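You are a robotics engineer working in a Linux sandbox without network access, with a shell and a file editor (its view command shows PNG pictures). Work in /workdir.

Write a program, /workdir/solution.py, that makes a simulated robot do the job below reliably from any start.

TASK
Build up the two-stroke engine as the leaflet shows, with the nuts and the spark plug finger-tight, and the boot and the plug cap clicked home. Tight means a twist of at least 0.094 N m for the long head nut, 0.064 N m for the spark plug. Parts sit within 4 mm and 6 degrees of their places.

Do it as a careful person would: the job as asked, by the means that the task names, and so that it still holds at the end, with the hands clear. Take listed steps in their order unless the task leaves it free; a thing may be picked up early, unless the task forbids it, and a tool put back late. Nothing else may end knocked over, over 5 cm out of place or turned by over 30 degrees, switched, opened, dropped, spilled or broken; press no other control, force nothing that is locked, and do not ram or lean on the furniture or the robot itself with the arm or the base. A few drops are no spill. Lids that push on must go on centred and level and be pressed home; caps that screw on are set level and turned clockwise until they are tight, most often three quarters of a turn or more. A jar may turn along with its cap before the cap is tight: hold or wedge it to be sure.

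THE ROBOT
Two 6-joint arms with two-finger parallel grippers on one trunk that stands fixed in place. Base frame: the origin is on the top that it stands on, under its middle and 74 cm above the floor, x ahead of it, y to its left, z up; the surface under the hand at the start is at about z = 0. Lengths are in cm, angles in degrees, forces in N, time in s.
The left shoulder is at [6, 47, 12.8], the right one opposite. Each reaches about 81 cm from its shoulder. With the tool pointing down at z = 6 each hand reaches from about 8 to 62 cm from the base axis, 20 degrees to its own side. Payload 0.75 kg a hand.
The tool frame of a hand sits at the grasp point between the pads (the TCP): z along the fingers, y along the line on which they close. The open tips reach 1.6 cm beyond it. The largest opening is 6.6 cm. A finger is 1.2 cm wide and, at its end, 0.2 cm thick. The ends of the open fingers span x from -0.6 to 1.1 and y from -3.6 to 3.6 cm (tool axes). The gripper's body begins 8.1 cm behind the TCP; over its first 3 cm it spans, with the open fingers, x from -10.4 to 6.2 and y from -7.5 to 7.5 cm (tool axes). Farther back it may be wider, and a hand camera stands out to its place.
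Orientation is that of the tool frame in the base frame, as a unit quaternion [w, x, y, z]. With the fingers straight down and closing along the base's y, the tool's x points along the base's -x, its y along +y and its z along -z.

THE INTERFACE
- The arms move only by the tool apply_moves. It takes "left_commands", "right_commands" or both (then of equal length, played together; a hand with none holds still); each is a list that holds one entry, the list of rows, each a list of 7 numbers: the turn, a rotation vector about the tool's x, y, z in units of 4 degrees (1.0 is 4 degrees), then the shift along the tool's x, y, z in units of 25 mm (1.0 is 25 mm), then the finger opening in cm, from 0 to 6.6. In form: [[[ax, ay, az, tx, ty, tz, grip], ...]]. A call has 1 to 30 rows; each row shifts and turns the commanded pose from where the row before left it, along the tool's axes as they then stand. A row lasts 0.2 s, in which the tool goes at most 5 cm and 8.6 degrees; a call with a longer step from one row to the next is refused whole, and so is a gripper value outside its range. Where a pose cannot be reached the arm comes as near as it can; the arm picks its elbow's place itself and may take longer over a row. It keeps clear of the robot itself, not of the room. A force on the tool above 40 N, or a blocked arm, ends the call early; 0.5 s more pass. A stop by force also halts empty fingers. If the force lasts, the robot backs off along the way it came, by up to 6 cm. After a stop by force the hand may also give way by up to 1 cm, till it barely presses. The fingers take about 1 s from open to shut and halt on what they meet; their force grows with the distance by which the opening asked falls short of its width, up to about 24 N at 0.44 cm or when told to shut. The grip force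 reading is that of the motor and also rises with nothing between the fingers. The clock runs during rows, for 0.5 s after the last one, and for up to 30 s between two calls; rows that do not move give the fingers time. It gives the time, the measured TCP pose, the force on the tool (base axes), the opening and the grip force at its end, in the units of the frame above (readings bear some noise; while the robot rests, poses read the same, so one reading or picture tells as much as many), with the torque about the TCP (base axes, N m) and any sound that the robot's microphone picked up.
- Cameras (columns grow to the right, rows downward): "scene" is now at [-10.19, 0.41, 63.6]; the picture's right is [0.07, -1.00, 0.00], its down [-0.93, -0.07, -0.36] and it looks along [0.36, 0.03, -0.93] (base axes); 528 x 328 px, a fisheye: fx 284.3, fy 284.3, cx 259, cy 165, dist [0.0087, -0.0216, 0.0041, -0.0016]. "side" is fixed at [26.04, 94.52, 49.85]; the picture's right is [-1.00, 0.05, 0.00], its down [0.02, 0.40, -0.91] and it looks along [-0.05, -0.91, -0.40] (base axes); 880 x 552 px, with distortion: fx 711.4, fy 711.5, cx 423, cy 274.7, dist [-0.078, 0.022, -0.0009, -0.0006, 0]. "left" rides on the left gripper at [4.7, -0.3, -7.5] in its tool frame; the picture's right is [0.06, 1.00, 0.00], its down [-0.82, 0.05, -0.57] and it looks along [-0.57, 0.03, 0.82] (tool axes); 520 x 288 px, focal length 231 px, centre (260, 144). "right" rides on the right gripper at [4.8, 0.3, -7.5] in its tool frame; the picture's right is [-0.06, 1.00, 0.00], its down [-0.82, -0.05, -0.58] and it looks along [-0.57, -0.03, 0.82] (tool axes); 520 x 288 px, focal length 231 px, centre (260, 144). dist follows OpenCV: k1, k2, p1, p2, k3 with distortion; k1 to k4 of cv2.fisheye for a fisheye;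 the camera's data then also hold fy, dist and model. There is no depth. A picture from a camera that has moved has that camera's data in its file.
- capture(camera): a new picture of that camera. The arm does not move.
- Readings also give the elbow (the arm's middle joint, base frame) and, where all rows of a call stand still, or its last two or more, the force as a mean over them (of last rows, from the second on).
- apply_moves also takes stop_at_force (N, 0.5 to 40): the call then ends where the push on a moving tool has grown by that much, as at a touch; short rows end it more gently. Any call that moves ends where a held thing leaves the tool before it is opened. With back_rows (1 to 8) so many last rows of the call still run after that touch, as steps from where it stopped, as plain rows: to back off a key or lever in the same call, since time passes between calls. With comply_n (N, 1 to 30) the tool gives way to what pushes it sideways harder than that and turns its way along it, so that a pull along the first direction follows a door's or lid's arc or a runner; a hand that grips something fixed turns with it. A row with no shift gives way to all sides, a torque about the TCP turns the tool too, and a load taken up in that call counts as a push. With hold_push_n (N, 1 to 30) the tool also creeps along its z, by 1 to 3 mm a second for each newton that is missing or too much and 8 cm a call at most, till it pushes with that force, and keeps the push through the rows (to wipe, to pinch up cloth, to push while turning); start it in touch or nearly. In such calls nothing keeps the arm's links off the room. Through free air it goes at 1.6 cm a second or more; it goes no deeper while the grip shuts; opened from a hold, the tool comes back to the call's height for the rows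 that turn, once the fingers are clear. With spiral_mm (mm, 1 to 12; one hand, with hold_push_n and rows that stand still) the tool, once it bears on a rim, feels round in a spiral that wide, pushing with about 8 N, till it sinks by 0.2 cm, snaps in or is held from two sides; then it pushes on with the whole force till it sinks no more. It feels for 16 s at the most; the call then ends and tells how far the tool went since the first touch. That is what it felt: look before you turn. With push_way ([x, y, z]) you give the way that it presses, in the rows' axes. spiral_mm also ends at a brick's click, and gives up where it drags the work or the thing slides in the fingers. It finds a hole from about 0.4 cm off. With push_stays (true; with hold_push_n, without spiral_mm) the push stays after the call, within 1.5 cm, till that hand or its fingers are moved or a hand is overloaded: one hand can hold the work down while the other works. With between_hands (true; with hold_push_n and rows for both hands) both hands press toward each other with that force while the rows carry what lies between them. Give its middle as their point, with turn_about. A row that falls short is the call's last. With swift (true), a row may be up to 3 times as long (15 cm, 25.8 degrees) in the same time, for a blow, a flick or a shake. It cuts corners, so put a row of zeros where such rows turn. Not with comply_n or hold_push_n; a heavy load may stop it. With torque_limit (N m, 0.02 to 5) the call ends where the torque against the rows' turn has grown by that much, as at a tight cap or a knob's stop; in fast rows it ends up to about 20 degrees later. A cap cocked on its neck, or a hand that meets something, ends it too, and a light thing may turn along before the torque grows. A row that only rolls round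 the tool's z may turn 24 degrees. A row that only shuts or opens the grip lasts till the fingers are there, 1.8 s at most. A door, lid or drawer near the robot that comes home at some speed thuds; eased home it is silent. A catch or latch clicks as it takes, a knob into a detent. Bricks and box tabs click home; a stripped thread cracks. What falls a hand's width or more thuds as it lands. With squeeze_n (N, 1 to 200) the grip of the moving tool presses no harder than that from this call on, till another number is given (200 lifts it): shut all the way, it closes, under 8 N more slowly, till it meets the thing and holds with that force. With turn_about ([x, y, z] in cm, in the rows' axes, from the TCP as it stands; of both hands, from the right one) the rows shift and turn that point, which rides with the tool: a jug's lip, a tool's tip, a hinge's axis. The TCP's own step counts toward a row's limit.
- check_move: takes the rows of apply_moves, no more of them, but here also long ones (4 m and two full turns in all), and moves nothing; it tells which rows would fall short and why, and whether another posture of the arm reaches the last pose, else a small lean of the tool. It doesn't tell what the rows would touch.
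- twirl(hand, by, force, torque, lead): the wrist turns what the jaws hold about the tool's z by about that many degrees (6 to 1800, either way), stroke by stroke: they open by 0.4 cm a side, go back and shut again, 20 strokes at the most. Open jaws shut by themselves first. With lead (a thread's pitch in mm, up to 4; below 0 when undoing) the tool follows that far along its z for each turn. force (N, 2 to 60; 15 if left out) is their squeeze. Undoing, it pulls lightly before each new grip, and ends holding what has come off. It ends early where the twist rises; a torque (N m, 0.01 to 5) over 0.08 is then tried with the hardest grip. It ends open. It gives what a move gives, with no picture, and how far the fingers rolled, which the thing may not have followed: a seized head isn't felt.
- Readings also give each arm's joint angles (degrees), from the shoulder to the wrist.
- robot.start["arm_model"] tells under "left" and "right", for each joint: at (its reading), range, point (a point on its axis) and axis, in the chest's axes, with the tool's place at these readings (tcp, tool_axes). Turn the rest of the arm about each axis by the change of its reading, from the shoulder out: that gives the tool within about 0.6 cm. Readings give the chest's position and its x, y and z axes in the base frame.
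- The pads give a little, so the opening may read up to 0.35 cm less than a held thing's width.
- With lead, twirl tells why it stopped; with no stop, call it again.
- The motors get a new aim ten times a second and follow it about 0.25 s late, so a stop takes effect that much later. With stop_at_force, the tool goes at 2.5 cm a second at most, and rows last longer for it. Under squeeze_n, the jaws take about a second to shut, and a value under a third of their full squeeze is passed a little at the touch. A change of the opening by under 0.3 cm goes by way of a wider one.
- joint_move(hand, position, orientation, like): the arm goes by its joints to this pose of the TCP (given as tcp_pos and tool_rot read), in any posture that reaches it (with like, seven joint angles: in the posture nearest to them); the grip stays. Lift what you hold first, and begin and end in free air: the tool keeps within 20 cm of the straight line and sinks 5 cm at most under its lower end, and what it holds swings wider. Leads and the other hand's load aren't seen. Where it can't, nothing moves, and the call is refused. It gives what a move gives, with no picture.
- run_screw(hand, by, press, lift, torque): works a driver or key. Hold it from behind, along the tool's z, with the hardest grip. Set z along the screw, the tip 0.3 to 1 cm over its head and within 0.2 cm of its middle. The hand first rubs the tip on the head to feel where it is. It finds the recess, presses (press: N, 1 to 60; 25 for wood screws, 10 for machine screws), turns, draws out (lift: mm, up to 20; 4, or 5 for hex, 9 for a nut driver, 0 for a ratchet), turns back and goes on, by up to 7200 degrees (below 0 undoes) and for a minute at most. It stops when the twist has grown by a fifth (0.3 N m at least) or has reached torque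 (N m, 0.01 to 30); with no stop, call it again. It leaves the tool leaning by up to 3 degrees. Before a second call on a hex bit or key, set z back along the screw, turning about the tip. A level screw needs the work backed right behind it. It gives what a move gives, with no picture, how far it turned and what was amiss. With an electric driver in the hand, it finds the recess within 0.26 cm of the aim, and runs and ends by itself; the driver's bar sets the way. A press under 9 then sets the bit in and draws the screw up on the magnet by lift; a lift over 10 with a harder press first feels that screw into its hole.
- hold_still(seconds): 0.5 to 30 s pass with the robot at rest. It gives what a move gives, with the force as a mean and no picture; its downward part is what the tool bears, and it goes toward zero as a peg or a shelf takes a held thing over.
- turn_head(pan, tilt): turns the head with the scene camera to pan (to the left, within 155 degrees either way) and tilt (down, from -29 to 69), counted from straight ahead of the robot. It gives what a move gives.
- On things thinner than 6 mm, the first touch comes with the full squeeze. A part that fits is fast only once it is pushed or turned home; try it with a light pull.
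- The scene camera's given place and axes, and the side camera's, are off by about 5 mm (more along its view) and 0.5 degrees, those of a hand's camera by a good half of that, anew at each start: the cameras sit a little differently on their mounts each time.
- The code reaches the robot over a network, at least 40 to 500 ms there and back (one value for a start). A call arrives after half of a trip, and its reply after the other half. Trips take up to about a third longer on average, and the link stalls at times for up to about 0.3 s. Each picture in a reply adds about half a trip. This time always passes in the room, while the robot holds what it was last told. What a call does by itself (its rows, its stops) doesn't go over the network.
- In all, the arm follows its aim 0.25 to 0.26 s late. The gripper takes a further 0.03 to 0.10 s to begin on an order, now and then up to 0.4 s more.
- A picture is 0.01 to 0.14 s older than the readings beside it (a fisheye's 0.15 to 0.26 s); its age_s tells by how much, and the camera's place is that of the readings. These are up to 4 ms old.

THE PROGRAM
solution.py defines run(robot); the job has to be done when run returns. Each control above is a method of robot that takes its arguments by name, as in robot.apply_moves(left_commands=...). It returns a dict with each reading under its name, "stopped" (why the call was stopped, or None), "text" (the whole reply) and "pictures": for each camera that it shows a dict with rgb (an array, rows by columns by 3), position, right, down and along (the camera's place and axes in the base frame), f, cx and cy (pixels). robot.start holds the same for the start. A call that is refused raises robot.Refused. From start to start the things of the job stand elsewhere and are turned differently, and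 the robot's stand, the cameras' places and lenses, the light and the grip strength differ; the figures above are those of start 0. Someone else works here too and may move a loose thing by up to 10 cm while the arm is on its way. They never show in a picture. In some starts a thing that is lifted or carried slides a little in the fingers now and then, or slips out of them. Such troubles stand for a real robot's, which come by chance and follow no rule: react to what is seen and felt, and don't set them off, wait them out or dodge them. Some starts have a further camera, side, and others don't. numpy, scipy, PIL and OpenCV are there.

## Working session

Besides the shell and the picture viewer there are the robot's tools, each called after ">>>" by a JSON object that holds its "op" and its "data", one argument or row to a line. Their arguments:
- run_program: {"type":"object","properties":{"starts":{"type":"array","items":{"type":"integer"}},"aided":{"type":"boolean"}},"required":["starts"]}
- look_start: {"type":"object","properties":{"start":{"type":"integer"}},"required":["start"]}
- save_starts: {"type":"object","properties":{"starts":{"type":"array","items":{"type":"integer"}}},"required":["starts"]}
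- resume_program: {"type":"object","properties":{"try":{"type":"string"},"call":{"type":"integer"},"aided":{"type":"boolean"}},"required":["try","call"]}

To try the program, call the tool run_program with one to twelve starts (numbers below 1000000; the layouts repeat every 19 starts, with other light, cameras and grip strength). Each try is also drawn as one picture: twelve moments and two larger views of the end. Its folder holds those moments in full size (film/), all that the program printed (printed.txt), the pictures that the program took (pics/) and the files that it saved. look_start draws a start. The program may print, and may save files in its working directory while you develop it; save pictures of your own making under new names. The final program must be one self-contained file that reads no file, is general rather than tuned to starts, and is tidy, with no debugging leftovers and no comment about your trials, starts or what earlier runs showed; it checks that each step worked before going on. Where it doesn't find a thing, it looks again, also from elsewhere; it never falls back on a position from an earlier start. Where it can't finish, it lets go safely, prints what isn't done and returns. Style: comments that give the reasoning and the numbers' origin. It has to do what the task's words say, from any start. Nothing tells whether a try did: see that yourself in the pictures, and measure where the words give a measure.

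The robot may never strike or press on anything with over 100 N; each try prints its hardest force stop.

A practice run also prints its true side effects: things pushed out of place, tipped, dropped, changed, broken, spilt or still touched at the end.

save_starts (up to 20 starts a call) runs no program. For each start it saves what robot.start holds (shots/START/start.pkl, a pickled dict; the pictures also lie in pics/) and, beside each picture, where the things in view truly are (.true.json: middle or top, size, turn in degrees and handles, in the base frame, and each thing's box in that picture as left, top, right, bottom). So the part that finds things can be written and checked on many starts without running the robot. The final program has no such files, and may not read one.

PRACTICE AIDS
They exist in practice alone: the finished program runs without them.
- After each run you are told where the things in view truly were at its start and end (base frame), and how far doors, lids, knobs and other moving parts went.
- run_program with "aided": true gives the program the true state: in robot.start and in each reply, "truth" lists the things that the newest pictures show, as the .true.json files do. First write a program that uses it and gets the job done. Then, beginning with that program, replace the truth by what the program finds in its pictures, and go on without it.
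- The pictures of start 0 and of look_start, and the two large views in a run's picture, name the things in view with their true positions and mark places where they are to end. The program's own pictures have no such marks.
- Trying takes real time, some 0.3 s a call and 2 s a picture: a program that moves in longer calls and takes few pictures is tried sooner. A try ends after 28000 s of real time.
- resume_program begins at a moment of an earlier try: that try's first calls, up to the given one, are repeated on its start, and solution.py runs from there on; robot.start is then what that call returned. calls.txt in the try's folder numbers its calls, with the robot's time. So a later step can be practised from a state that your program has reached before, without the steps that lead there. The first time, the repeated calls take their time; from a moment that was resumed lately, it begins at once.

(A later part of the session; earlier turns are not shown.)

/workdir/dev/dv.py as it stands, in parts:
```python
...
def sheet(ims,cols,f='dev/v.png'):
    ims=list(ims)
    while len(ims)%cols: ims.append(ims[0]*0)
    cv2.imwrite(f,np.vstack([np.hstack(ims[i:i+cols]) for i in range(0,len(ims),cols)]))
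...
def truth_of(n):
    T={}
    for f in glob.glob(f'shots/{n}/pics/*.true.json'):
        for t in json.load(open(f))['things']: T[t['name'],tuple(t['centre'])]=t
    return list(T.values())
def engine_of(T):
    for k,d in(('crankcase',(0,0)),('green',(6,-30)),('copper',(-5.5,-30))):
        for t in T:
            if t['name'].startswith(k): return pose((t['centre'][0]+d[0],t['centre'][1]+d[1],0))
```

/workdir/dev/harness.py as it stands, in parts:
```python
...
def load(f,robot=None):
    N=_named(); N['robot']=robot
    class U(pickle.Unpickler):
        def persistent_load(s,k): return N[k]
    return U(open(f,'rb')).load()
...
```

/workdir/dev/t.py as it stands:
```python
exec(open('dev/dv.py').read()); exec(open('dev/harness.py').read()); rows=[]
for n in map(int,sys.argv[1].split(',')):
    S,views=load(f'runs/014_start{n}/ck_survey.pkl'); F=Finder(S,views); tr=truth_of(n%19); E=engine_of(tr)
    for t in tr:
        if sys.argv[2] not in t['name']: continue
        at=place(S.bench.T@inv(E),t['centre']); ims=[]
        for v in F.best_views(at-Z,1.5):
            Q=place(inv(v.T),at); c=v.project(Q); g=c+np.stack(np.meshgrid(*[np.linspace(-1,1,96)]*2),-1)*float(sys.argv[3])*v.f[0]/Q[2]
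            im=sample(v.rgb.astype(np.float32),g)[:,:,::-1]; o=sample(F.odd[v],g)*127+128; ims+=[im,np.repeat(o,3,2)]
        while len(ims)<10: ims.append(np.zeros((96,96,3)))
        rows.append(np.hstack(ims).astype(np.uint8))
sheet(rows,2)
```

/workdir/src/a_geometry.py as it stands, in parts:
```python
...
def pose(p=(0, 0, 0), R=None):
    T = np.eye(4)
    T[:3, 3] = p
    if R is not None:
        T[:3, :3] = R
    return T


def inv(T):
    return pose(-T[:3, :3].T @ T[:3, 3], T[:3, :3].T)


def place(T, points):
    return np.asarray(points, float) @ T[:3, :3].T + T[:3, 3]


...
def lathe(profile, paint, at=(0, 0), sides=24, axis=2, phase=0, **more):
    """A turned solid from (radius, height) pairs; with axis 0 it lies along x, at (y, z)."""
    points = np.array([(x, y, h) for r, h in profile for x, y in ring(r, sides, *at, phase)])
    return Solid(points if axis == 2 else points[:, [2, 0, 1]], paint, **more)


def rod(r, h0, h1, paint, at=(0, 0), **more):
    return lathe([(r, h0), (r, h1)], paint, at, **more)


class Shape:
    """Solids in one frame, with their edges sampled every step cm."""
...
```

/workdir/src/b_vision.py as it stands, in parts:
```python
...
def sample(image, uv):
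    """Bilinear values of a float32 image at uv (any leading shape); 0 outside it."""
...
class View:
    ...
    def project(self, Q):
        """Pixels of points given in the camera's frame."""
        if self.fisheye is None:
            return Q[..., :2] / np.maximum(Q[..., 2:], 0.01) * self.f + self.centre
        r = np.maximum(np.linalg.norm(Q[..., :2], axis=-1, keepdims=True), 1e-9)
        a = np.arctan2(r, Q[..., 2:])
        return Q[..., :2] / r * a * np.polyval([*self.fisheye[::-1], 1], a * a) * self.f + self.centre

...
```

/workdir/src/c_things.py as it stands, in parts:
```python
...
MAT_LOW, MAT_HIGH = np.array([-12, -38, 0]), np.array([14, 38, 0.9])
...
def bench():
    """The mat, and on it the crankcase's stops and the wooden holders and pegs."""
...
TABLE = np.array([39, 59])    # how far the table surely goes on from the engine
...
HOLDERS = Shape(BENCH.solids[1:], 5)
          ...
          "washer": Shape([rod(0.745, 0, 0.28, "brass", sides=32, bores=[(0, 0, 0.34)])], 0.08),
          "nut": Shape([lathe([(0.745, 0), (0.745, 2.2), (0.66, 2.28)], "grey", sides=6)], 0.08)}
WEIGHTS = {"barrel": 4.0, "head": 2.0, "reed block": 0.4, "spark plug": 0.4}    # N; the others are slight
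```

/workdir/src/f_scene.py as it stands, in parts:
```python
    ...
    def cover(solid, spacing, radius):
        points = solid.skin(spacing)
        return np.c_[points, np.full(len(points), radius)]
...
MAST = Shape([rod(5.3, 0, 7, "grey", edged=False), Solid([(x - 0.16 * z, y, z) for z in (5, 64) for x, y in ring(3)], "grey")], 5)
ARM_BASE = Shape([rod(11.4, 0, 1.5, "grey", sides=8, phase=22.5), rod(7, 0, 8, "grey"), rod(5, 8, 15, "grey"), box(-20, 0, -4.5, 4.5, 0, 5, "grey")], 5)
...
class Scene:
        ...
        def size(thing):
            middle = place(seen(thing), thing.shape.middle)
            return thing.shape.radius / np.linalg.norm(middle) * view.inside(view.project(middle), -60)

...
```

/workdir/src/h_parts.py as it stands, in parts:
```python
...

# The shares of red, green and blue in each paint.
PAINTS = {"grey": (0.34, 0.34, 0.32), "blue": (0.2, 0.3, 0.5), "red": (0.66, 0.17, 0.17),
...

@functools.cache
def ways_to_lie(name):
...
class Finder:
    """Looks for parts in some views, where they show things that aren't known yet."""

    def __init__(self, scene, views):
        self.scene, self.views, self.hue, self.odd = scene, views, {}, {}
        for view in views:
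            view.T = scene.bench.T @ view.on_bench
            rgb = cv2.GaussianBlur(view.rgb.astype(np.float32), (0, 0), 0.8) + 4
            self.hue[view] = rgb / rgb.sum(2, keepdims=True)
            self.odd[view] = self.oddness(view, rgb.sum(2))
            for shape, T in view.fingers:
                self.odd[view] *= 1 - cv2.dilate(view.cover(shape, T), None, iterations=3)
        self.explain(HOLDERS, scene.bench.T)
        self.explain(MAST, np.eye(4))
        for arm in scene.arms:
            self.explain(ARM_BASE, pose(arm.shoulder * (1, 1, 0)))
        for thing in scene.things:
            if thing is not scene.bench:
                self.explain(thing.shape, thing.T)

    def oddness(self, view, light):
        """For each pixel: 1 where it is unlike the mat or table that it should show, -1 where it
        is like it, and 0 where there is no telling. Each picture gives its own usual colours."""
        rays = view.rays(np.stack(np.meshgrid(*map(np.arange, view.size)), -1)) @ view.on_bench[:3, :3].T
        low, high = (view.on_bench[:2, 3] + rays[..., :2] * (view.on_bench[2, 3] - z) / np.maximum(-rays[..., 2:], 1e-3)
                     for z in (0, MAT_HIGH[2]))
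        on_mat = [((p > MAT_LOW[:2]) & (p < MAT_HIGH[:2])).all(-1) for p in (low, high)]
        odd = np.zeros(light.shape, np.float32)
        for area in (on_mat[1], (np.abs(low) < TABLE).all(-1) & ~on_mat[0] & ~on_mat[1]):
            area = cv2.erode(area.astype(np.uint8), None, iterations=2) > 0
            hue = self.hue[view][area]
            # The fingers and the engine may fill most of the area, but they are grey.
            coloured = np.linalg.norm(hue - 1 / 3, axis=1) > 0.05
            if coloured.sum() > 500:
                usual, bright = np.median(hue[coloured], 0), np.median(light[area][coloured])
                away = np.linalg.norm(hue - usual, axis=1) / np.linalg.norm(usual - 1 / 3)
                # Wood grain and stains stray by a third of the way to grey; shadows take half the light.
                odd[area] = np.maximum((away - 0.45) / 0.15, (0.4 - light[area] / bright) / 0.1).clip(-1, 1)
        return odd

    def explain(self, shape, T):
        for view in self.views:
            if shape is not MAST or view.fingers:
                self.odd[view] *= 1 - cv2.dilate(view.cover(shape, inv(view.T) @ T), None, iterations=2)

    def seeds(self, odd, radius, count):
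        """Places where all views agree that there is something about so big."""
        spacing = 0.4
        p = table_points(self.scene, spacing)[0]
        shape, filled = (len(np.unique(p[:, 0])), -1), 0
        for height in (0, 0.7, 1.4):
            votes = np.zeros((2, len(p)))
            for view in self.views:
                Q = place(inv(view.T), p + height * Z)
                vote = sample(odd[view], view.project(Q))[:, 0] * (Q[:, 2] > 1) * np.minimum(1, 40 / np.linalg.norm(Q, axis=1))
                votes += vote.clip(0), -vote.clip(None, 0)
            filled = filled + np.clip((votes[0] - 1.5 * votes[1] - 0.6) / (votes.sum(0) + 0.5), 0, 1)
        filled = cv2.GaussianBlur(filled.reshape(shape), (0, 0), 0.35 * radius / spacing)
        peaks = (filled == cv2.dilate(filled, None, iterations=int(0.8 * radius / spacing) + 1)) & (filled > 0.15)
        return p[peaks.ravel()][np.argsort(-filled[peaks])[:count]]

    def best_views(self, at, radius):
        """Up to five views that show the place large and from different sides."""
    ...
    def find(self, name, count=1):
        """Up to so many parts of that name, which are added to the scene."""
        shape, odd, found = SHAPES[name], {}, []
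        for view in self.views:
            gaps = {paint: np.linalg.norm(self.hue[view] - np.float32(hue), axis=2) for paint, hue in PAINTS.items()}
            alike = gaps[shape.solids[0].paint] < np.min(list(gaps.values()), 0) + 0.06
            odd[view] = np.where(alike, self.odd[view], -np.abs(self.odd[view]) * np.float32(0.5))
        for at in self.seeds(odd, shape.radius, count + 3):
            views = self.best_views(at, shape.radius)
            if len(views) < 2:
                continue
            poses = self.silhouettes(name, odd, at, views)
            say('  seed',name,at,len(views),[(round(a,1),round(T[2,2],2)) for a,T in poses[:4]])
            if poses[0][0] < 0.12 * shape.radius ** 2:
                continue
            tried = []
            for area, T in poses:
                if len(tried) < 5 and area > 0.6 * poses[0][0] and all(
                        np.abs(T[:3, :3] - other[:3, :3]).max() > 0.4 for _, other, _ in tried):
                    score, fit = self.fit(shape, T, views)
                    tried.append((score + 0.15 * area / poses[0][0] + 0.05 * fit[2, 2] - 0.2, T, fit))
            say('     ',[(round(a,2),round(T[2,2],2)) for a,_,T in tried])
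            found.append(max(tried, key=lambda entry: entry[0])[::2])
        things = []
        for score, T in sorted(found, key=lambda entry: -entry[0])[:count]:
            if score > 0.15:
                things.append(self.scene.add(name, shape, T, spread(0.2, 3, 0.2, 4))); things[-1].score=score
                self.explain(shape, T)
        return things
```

View /workdir/dev/v.png

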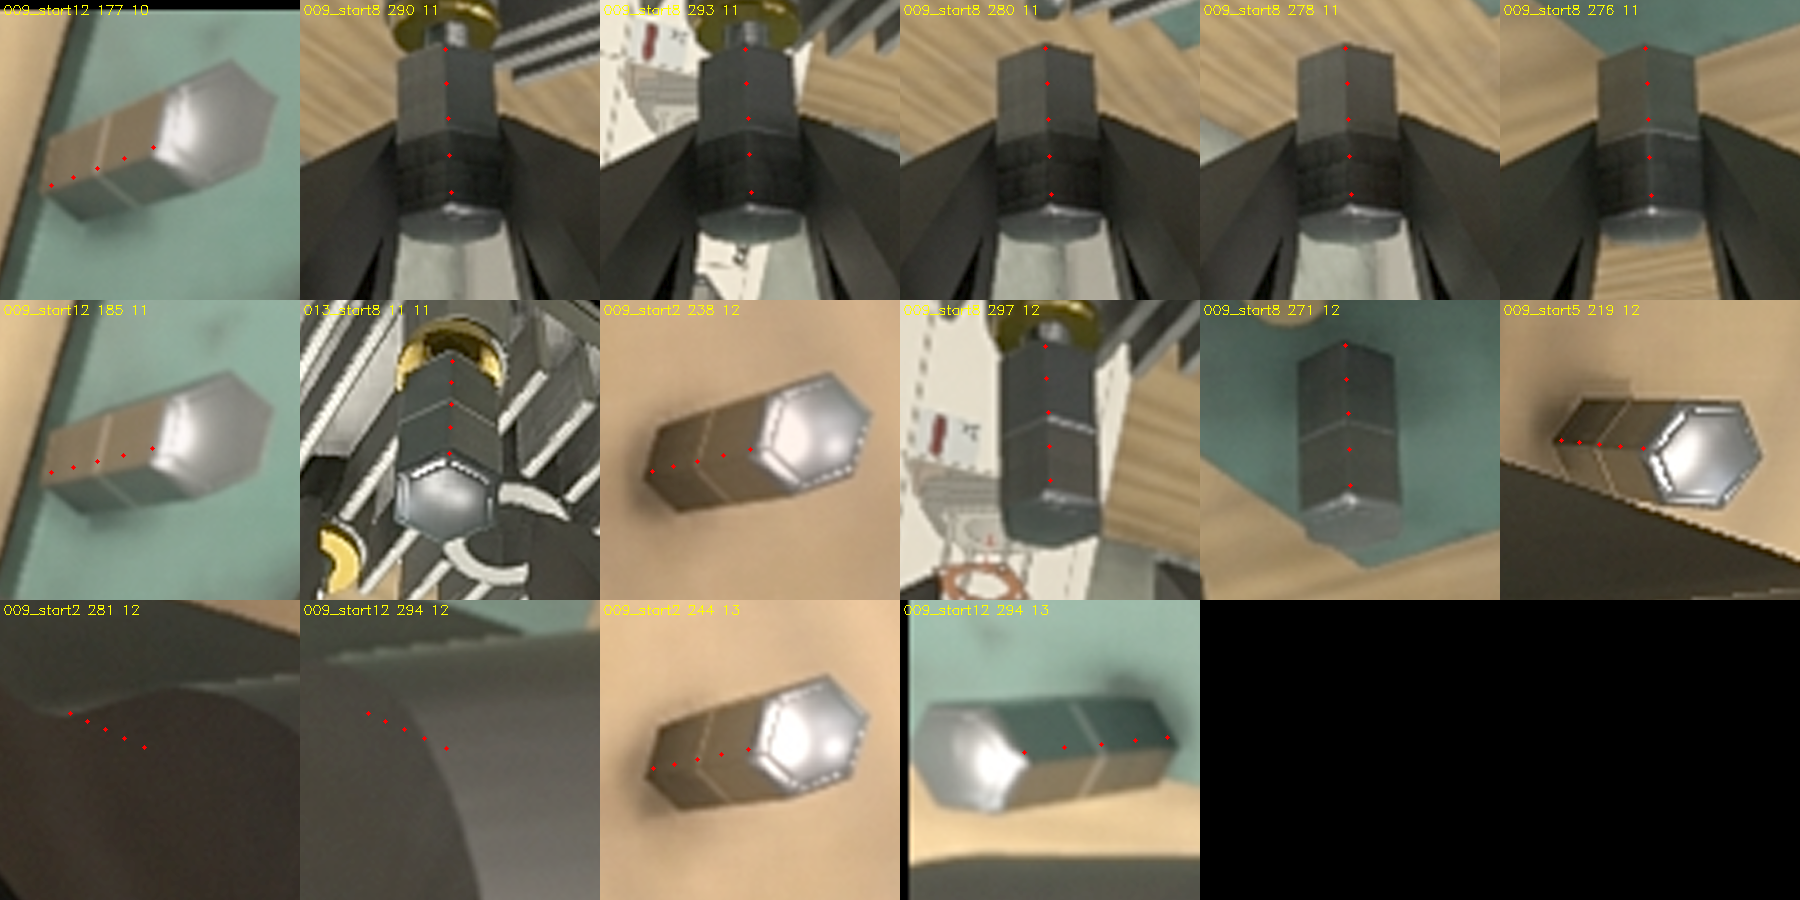

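```bash
cd /workdir; python - <<'EOF'
s=open('src/c_things.py').read()
s=s.replace('''Shape([lathe([(0.745, 0), (0.745, 2.2), (0.66, 2.28)], "grey", sides=6)], 0.08)}''','''Shape([rod(0.745, 0, 2.2, "grey", sides=6, bores=[(0, 0, 0.32)]),
                        lathe([(0.745, 2.2), (0.66, 2.28)], "grey", sides=6)], 0.08)}''')
open('src/c_things.py','w').write(s)
s=open('src/h_parts.py').read()
a=s.index('# The shares of red'); b=s.index('@functools.cache')
s=s[:a]+'''def hue(rgb):
    """Colour without brightness. It is a logarithm, so a camera's colour cast only shifts it."""
    logs = np.log(np.asarray(rgb, np.float32) + 8)
    return logs - logs.mean(-1, keepdims=True)


# The things' colours in white light.
PAINTS = {"grey": (100, 100, 96), "blue": (55, 90, 150), "red": (165, 40, 35), "green": (95, 160, 100),
          "copper": (170, 95, 50), "brass": (170, 140, 55), "wood": (170, 135, 85), "mat": (80, 115, 100)}


'''+s[b:]
a=s.index('    def __init__(self, scene, views):'); b=s.index('    def seeds')
s=s[:a]+'''    def __init__(self, scene, views):
        self.scene, self.views, self.hue, self.odd = scene, views, {}, {}
        for view in views:
            view.T = scene.bench.T @ view.on_bench
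            self.odd[view] = np.ones(view.size[::-1], np.float32)
            for shape, T in view.fingers:
                self.odd[view] *= 1 - cv2.dilate(view.cover(shape, T), None, iterations=3)
        self.explain(HOLDERS, scene.bench.T)
        self.explain(MAST, np.eye(4))
        for arm in scene.arms:
            self.explain(ARM_BASE, pose(arm.shoulder * (1, 1, 0)))
        for thing in scene.things:
            if thing is not scene.bench:
                self.explain(thing.shape, thing.T)
        for view in views:
            self.compare(view)

    def compare(self, view):
        """Rate each pixel: 1 where it is unlike the mat or table that it should show, -1 where it
        is like it, and 0 where there is no telling. Each picture gives its own usual colours."""
        rays = view.rays(np.stack(np.meshgrid(*map(np.arange, view.size)), -1)) @ view.on_bench[:3, :3].T
        low, high = (view.on_bench[:2, 3] + rays[..., :2] * (view.on_bench[2, 3] - z) / np.maximum(-rays[..., 2:], 1e-3)
                     for z in (0, MAT_HIGH[2]))
        on_mat = [((p > MAT_LOW[:2]) & (p < MAT_HIGH[:2])).all(-1) for p in (low, high)]
        rgb = cv2.GaussianBlur(view.rgb.astype(np.float32), (0, 0), 0.7)
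        hues, light, odd, cast = hue(rgb), rgb.mean(2), np.zeros_like(self.odd[view]), 0
        for paint, area in (("mat", on_mat[1]), ("wood", (np.abs(low) < TABLE).all(-1) & ~on_mat[0] & ~on_mat[1])):
            area = (cv2.erode(area.astype(np.uint8), None) > 0) & (self.odd[view] > 0)
            if area.sum() > 500:
                usual, bright = np.median(hues[area], 0), np.median(light[area])
                cast = usual - hue(PAINTS[paint])
                away = np.linalg.norm(hues[area] - usual, axis=1) / np.linalg.norm(hue(PAINTS[paint]))
                # Steel mirrors the colour of what it stands on, but darker than its surroundings.
                around = cv2.medianBlur(np.where(area, light, bright).astype(np.uint8), 41)[area] + 1.0
                # Wood grain and stains stray a third of the way to grey, and a fifth in brightness.
                odd[area] = np.max([(away - 0.5) / 0.2, (0.73 - light[area] / around) / 0.1,
                                    (0.35 - light[area] / bright) / 0.1], 0).clip(-1, 1)
        self.hue[view], self.odd[view] = hues - cast, odd

    def explain(self, shape, T):
        for view in self.views:
            if shape is not MAST or view.fingers:
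                self.odd[view] *= 1 - cv2.dilate(view.cover(shape, inv(view.T) @ T), None, iterations=2)

'''+s[b:]
s=s.replace('''            gaps = {paint: np.linalg.norm(self.hue[view] - np.float32(hue), axis=2) for paint, hue in PAINTS.items()}
            alike = gaps[shape.solids[0].paint] < np.min(list(gaps.values()), 0) + 0.06
''','''            # Grey steel may take on the colours of the table and the mat.
            paint = shape.solids[0].paint
            gaps = {other: np.linalg.norm(self.hue[view] - hue(rgb), axis=2) for other, rgb in PAINTS.items()}
            alike = np.min([gaps[own] for own in ((paint, "wood", "mat") if paint == "grey" else (paint,))], 0) < np.min(list(gaps.values()), 0) + 0.12
''')
s=s.replace("[(round(a,1),round(T[2,2],2)) for a,T in poses[:4]]","np.array([(a,T[2,2]) for a,T in poses[:4]]).ravel()").replace("[(round(a,2),round(T[2,2],2)) for a,_,T in tried]","np.array([(a,T[2,2]) for a,_,T in tried]).ravel()")
open('src/h_parts.py','w').write(s)
EOF
python dev/t.py 32,22,20,25,29,36 nut 2.5
```

```text
(no output)
```

View /workdir/dev/v.png

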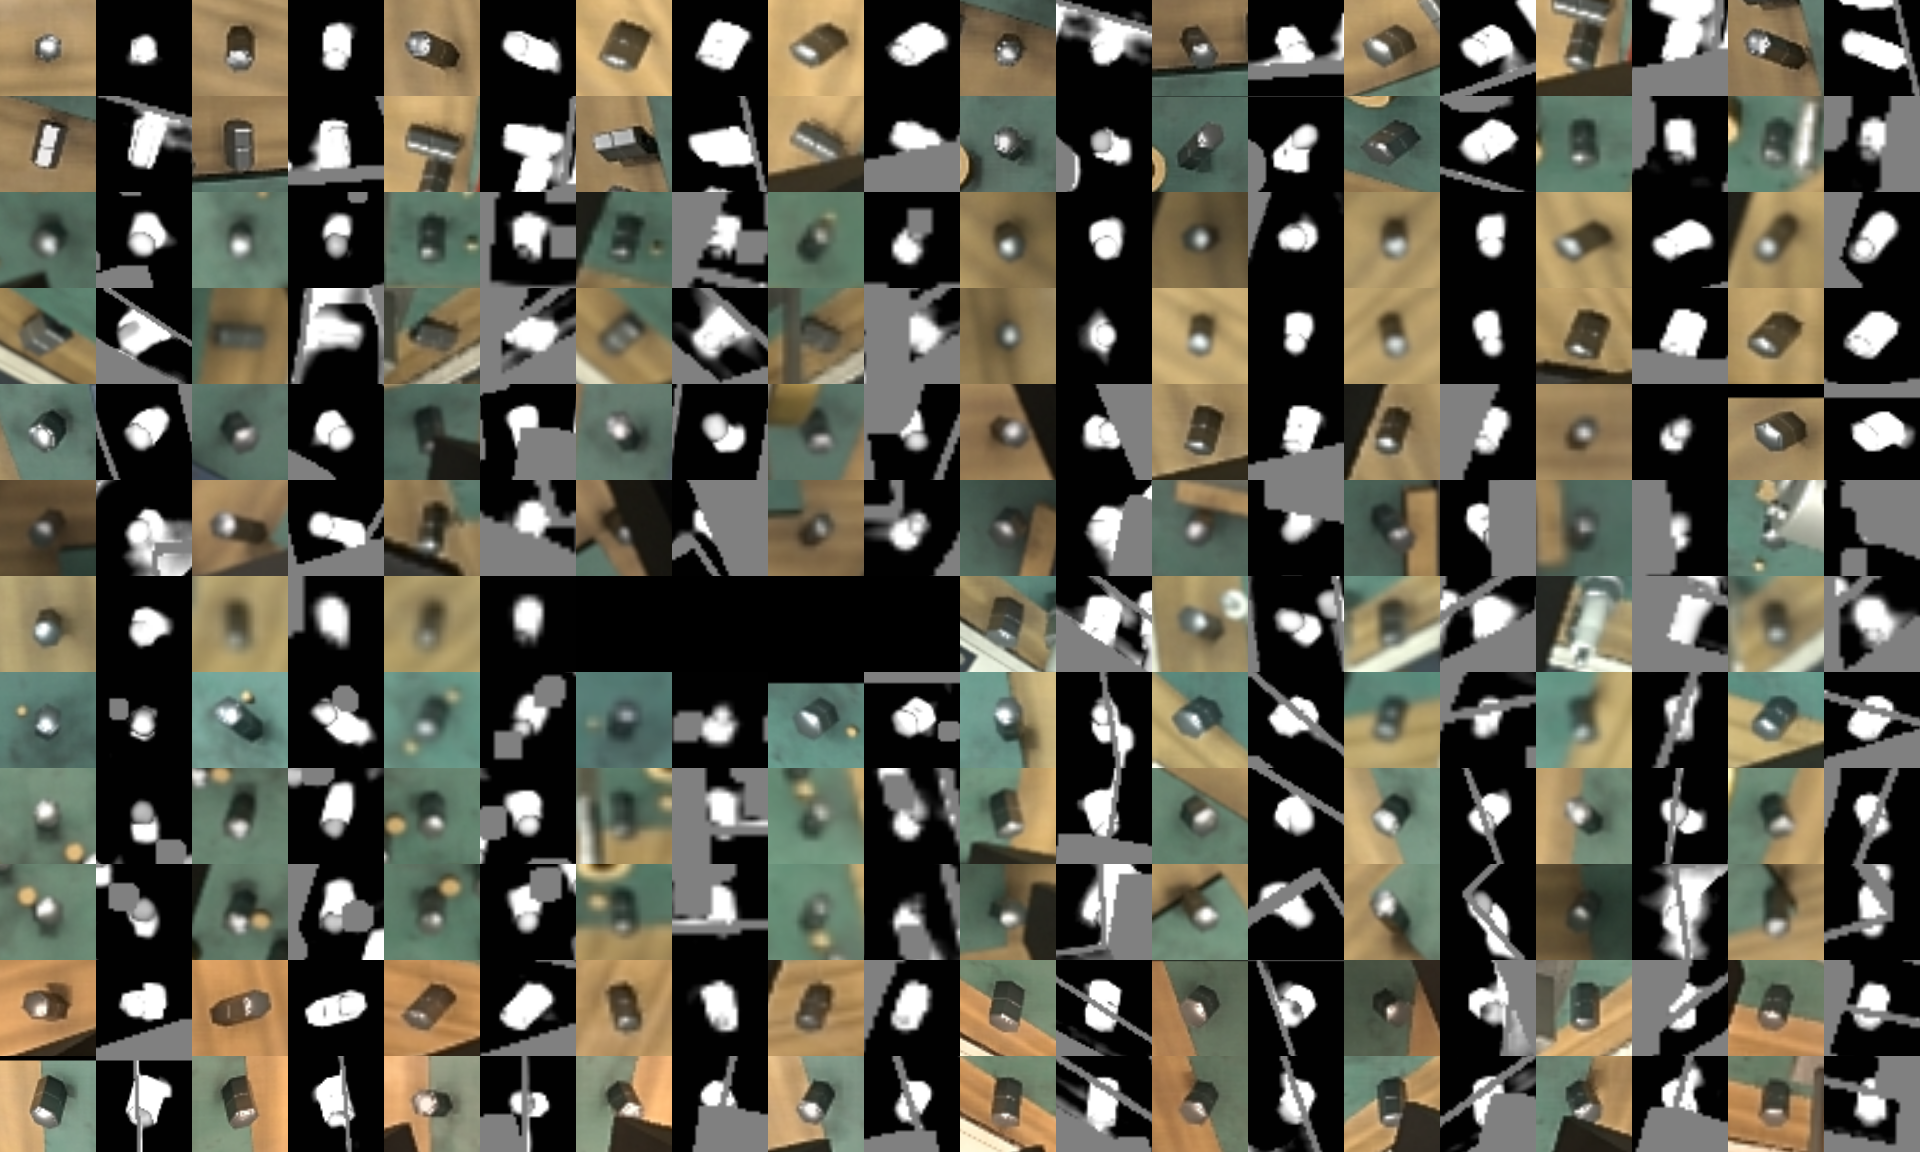

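```bash
cd /workdir; (python dev/tf.py 19,20,22,25,26,28 q > /tmp/a.txt 2>&1 &  python dev/tf.py 29,30,32,34,35,36 q > /tmp/b.txt 2>&1; wait); cat /tmp/a.txt /tmp/b.txt
```

```text
start 19 prep 3.2 bench err [ 0.2  -0.13 -0.02]
   BAD reed block s=0.16 d=0.63 tilt 52/0 yaw -176/-33 at [ 4.28 18.58  2.73] 4.3s
   barr 0.45/0.11 head 0.44/0.10 plug 0.67/0.07 boot 0.58/0.09 spar 0.33/0.03 nut 0.36/0.18 nut 0.31/0.24 nut 0.31/0.12 nut 0.29/0.10 time 49.7
start 20 prep 2.2 bench err [ 0.14  0.03 -0.02]
   MISSING reed block 1
   MISSING nut 1
   barr 0.37/0.21 head 0.40/0.24 plug 0.67/0.06 boot 0.74/0.12 spar 0.32/0.09 nut 0.36/0.21 nut 0.34/0.02 nut 0.29/0.06 time 37.5
start 22 prep 2.2 bench err [ 0.05 -0.34 -0.02]
   BAD reed block s=0.20 d=1.48 tilt 62/0 yaw -9/160 at [21.24 18.58  1.5 ] 4.3s
   MISSING spark plug 1
   BAD nut s=0.30 d=21.26 tilt 1/90 yaw -74/89 at [49.84  4.55  1.2 ] 11.9s
   barr 0.54/0.04 head 0.26/0.16 plug 0.65/0.14 boot 0.53/0.28 nut 0.39/0.14 nut 0.37/0.07 nut 0.29/0.17 time 43.1
start 25 prep 2.3 bench err [-0.26 -0.   -0.02]
   MISSING reed block 1
   barr 0.41/0.02 head 0.43/0.20 plug 0.69/0.21 boot 0.69/0.11 spar 0.30/0.08 nut 0.35/0.24 nut 0.30/0.05 nut 0.30/0.08 nut 0.28/0.23 time 43.5
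start 26 prep 2.1 bench err [-0.38  0.27 -0.02]
   barr 0.40/0.07 head 0.51/0.11 reed 0.60/0.10 plug 0.70/0.08 boot 0.68/0.03 spar 0.20/0.11 nut 0.33/0.05 nut 0.32/0.05 nut 0.31/0.11 nut 0.31/0.05 time 45.0
start 28 prep 2.3 bench err [-0.13 -0.24 -0.02]
   MISSING spark plug 1
   barr 0.49/0.02 head 0.54/0.17 reed 0.57/0.03 plug 0.64/0.06 boot 0.66/0.09 nut 0.40/0.21 nut 0.33/0.11 nut 0.30/0.08 nut 0.25/0.11 time 37.9
start 29 prep 3.3 bench err [ 0.28  0.26 -0.02]
   barr 0.42/0.27 head 0.43/0.10 reed 0.49/0.17 plug 0.69/0.07 boot 0.67/0.07 spar 0.21/0.15 nut 0.37/0.12 nut 0.30/0.07 nut 0.26/0.09 nut 0.24/0.08 time 50.3
start 30 prep 2.2 bench err [ 0.31 -0.34 -0.02]
   BAD reed block s=0.22 d=0.36 tilt 160/0 yaw -31/59 at [31.14 46.37  2.71] 3.8s
   barr 0.55/0.03 head 0.55/0.06 plug 0.67/0.15 boot 0.55/0.04 spar 0.34/0.05 nut 0.38/0.02 nut 0.36/0.09 nut 0.36/0.08 nut 0.30/0.08 time 39.1
start 32 prep 2.3 bench err [ 0.36 -0.22 -0.02]
   BAD barrel s=0.29 d=0.21 tilt 178/0 yaw -249/-68 at [48.26 11.57  4.16] 8.9s
   head 0.38/0.11 reed 0.62/0.02 plug 0.70/0.04 boot 0.76/0.08 spar 0.18/0.12 nut 0.41/0.11 nut 0.39/0.10 nut 0.37/0.11 nut 0.32/0.14 time 43.2
start 34 prep 2.2 bench err [ 0.21 -0.18 -0.02]
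   MISSING reed block 1
   BAD nut s=0.16 d=39.67 tilt 91/0 yaw -2/107 at [41.89 31.96  1.  ] 12.2s
   barr 0.46/0.05 head 0.37/0.14 plug 0.65/0.09 boot 0.62/0.09 spar 0.26/0.20 nut 0.30/0.15 nut 0.27/0.08 nut 0.23/0.10 time 42.6
start 35 prep 1.9 bench err [-0.18 -0.15 -0.02]
   MISSING reed block 1
   MISSING spark plug 1
   BAD nut s=0.32 d=44.06 tilt 1/0 yaw -58/41 at [20.01 15.71  2.06] 11.2s
   barr 0.51/0.03 head 0.42/0.13 plug 0.68/0.12 boot 0.53/0.08 nut 0.32/0.08 nut 0.27/0.06 nut 0.25/0.05 time 45.3
start 36 prep 2.2 bench err [ 0.41  0.25 -0.02]
   MISSING reed block 1
   MISSING spark plug 1
   barr 0.40/0.24 head 0.39/0.13 plug 0.70/0.04 boot 0.72/0.03 nut 0.45/0.07 nut 0.38/0.06 nut 0.36/0.10 nut 0.35/0.09 time 37.4
```

```bash
cd /workdir; cat > dev/t3.py <<'EOF'
exec(open('dev/dv.py').read()); exec(open('dev/harness.py').read()); H={}
for n in (19,20,22,25,26,28,29,30,32,34,35,36):
    S,views=load(f'runs/014_start{n}/ck_survey.pkl'); F=Finder(S,views); tr=truth_of(n%19); E=engine_of(tr)
    for t in tr:
        k=t['name'][:9]; at=place(S.bench.T@inv(E),t['centre'])+(2.6*X if 'gask' in t['name'] else .5*X if 'washer' in t['name'] else 0)
        for v in F.best_views(at-Z,1.5)[:3]: H.setdefault(k,[]).append(sample(F.hue[v],v.project(place(inv(v.T),at))[None])[0])
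for k,h in H.items(): print(k,np.median(h,0),np.percentile(h,10,0),np.percentile(h,90,0))
for k,v in PAINTS.items(): print(k,hue(v))
EOF
python dev/t3.py; python dev/t2.py "spark plug" 009_start2,009_start5,009_start8,009_start12,013_start8 25
```

```text
green bas [-0.08  0.27 -0.18] [-0.09  0.25 -0.2 ] [-0.07  0.28 -0.17]
finned cy [ 0.09  0.04 -0.13] [ 0.07  0.02 -0.15] [ 0.11  0.06 -0.11]
copper he [ 0.51  0.08 -0.59] [ 0.1   0.04 -0.68] [ 0.59  0.1  -0.13]
cylinder  [ 0.09  0.04 -0.13] [ 0.07  0.02 -0.16] [ 0.11  0.06 -0.1 ]
thick hea [ 0.32  0.17 -0.48] [ 0.11  0.07 -0.56] [ 0.38  0.19 -0.17]
reed valv [-0.25  0.02  0.24] [-0.41 -0.    0.02] [-0.02  0.05  0.36]
long head [ 0.06  0.03 -0.08] [-0.02  0.01 -0.22] [ 0.17  0.08 -0.05]
spark plu [ 0.1   0.04 -0.14] [ 0.08  0.03 -0.18] [ 0.13  0.06 -0.11]
red plug  [ 0.83 -0.24 -0.59] [ 0.69 -0.28 -0.65] [ 0.9  -0.18 -0.52]
rubber in [ 0.09  0.03 -0.12] [ 0.05  0.02 -0.25] [ 0.21  0.07 -0.1 ]
grey [ 0.01  0.01 -0.03]
blue [-0.45 -0.01  0.47]
red [ 0.89 -0.39 -0.5 ]
green [-0.18  0.31 -0.13]
copper [ 0.56  0.01 -0.57]
brass [ 0.41  0.22 -0.63]
wood [ 0.29  0.07 -0.36]
mat [-0.18  0.15  0.02]
```

View /workdir/dev/v.png

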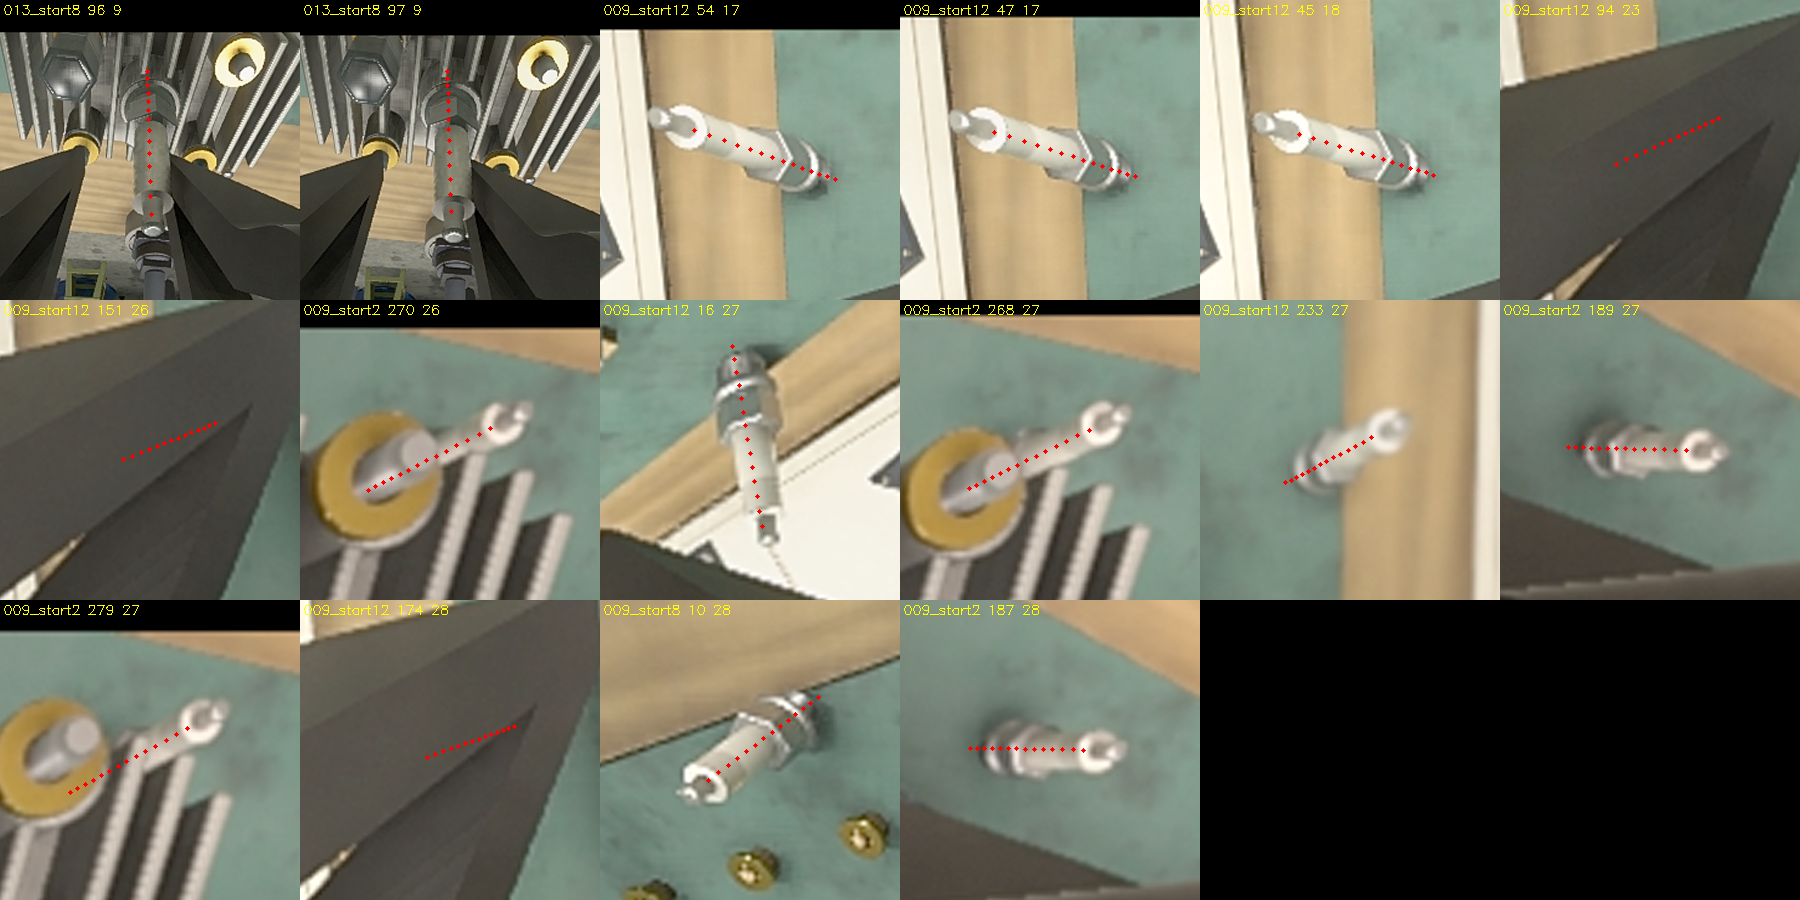

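```bash
cd /workdir; python - <<'EOF'
s=open('src/h_parts.py').read()
a=s.index("# The things' colours in white light."); b=s.index('@functools.cache')
s=s[:a]+'''# The things' hues, less that of grey.
PAINTS = {paint: np.float32([red, -red - blue, blue]) for paint, (red, blue) in {
    "grey": (0, 0), "blue": (-0.34, 0.37), "red": (0.74, -0.46), "green": (-0.17, -0.05), "copper": (0.42, -0.46),
    "brass": (0.25, -0.39), "wood": (0.2, -0.23), "mat": (-0.2, 0.09)}.items()}


'''+s[b:]
s=s.replace("usual - hue(PAINTS[paint])","usual - PAINTS[paint]").replace("np.linalg.norm(hue(PAINTS[paint]))","np.linalg.norm(PAINTS[paint])")
s=s.replace("{other: np.linalg.norm(self.hue[view] - hue(rgb), axis=2) for other, rgb in PAINTS.items()}","{other: np.linalg.norm(self.hue[view] - PAINTS[other], axis=2) for other in PAINTS}")
open('src/h_parts.py','w').write(s)
EOF
cat > dev/t3.py <<'EOF'
exec(open('dev/dv.py').read()); exec(open('dev/harness.py').read()); ims=[]
for n in map(int,sys.argv[1].split(',')):
    S,views=load(f'runs/014_start{n}/ck_survey.pkl'); F=Finder(S,views)
    for i in map(int,sys.argv[2].split(',')):
        v=views[i]; o=F.odd[v]; im=np.where((o!=0)[...,None],127+127*o[...,None],v.rgb[:,:,::-1]*.5+(60,0,0)).astype(np.uint8)
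        ims.append(cv2.resize(im,(480,266),interpolation=cv2.INTER_AREA))
        if i==0:
            uv=v.project(place(inv(v.on_bench),[(x,y,.9) for x in (-10,11) for y in range(-14,15,4)])); print(np.median(sample(F.hue[v],uv),0))
sheet(ims,4)
EOF
python dev/t3.py 22,28,35,36,20 0,3,11,13
```

```text
[-0.15  0.08  0.07]
[-0.15  0.09  0.07]
[-0.16  0.09  0.07]
[-0.15  0.08  0.06]
[-0.16  0.09  0.07]
```

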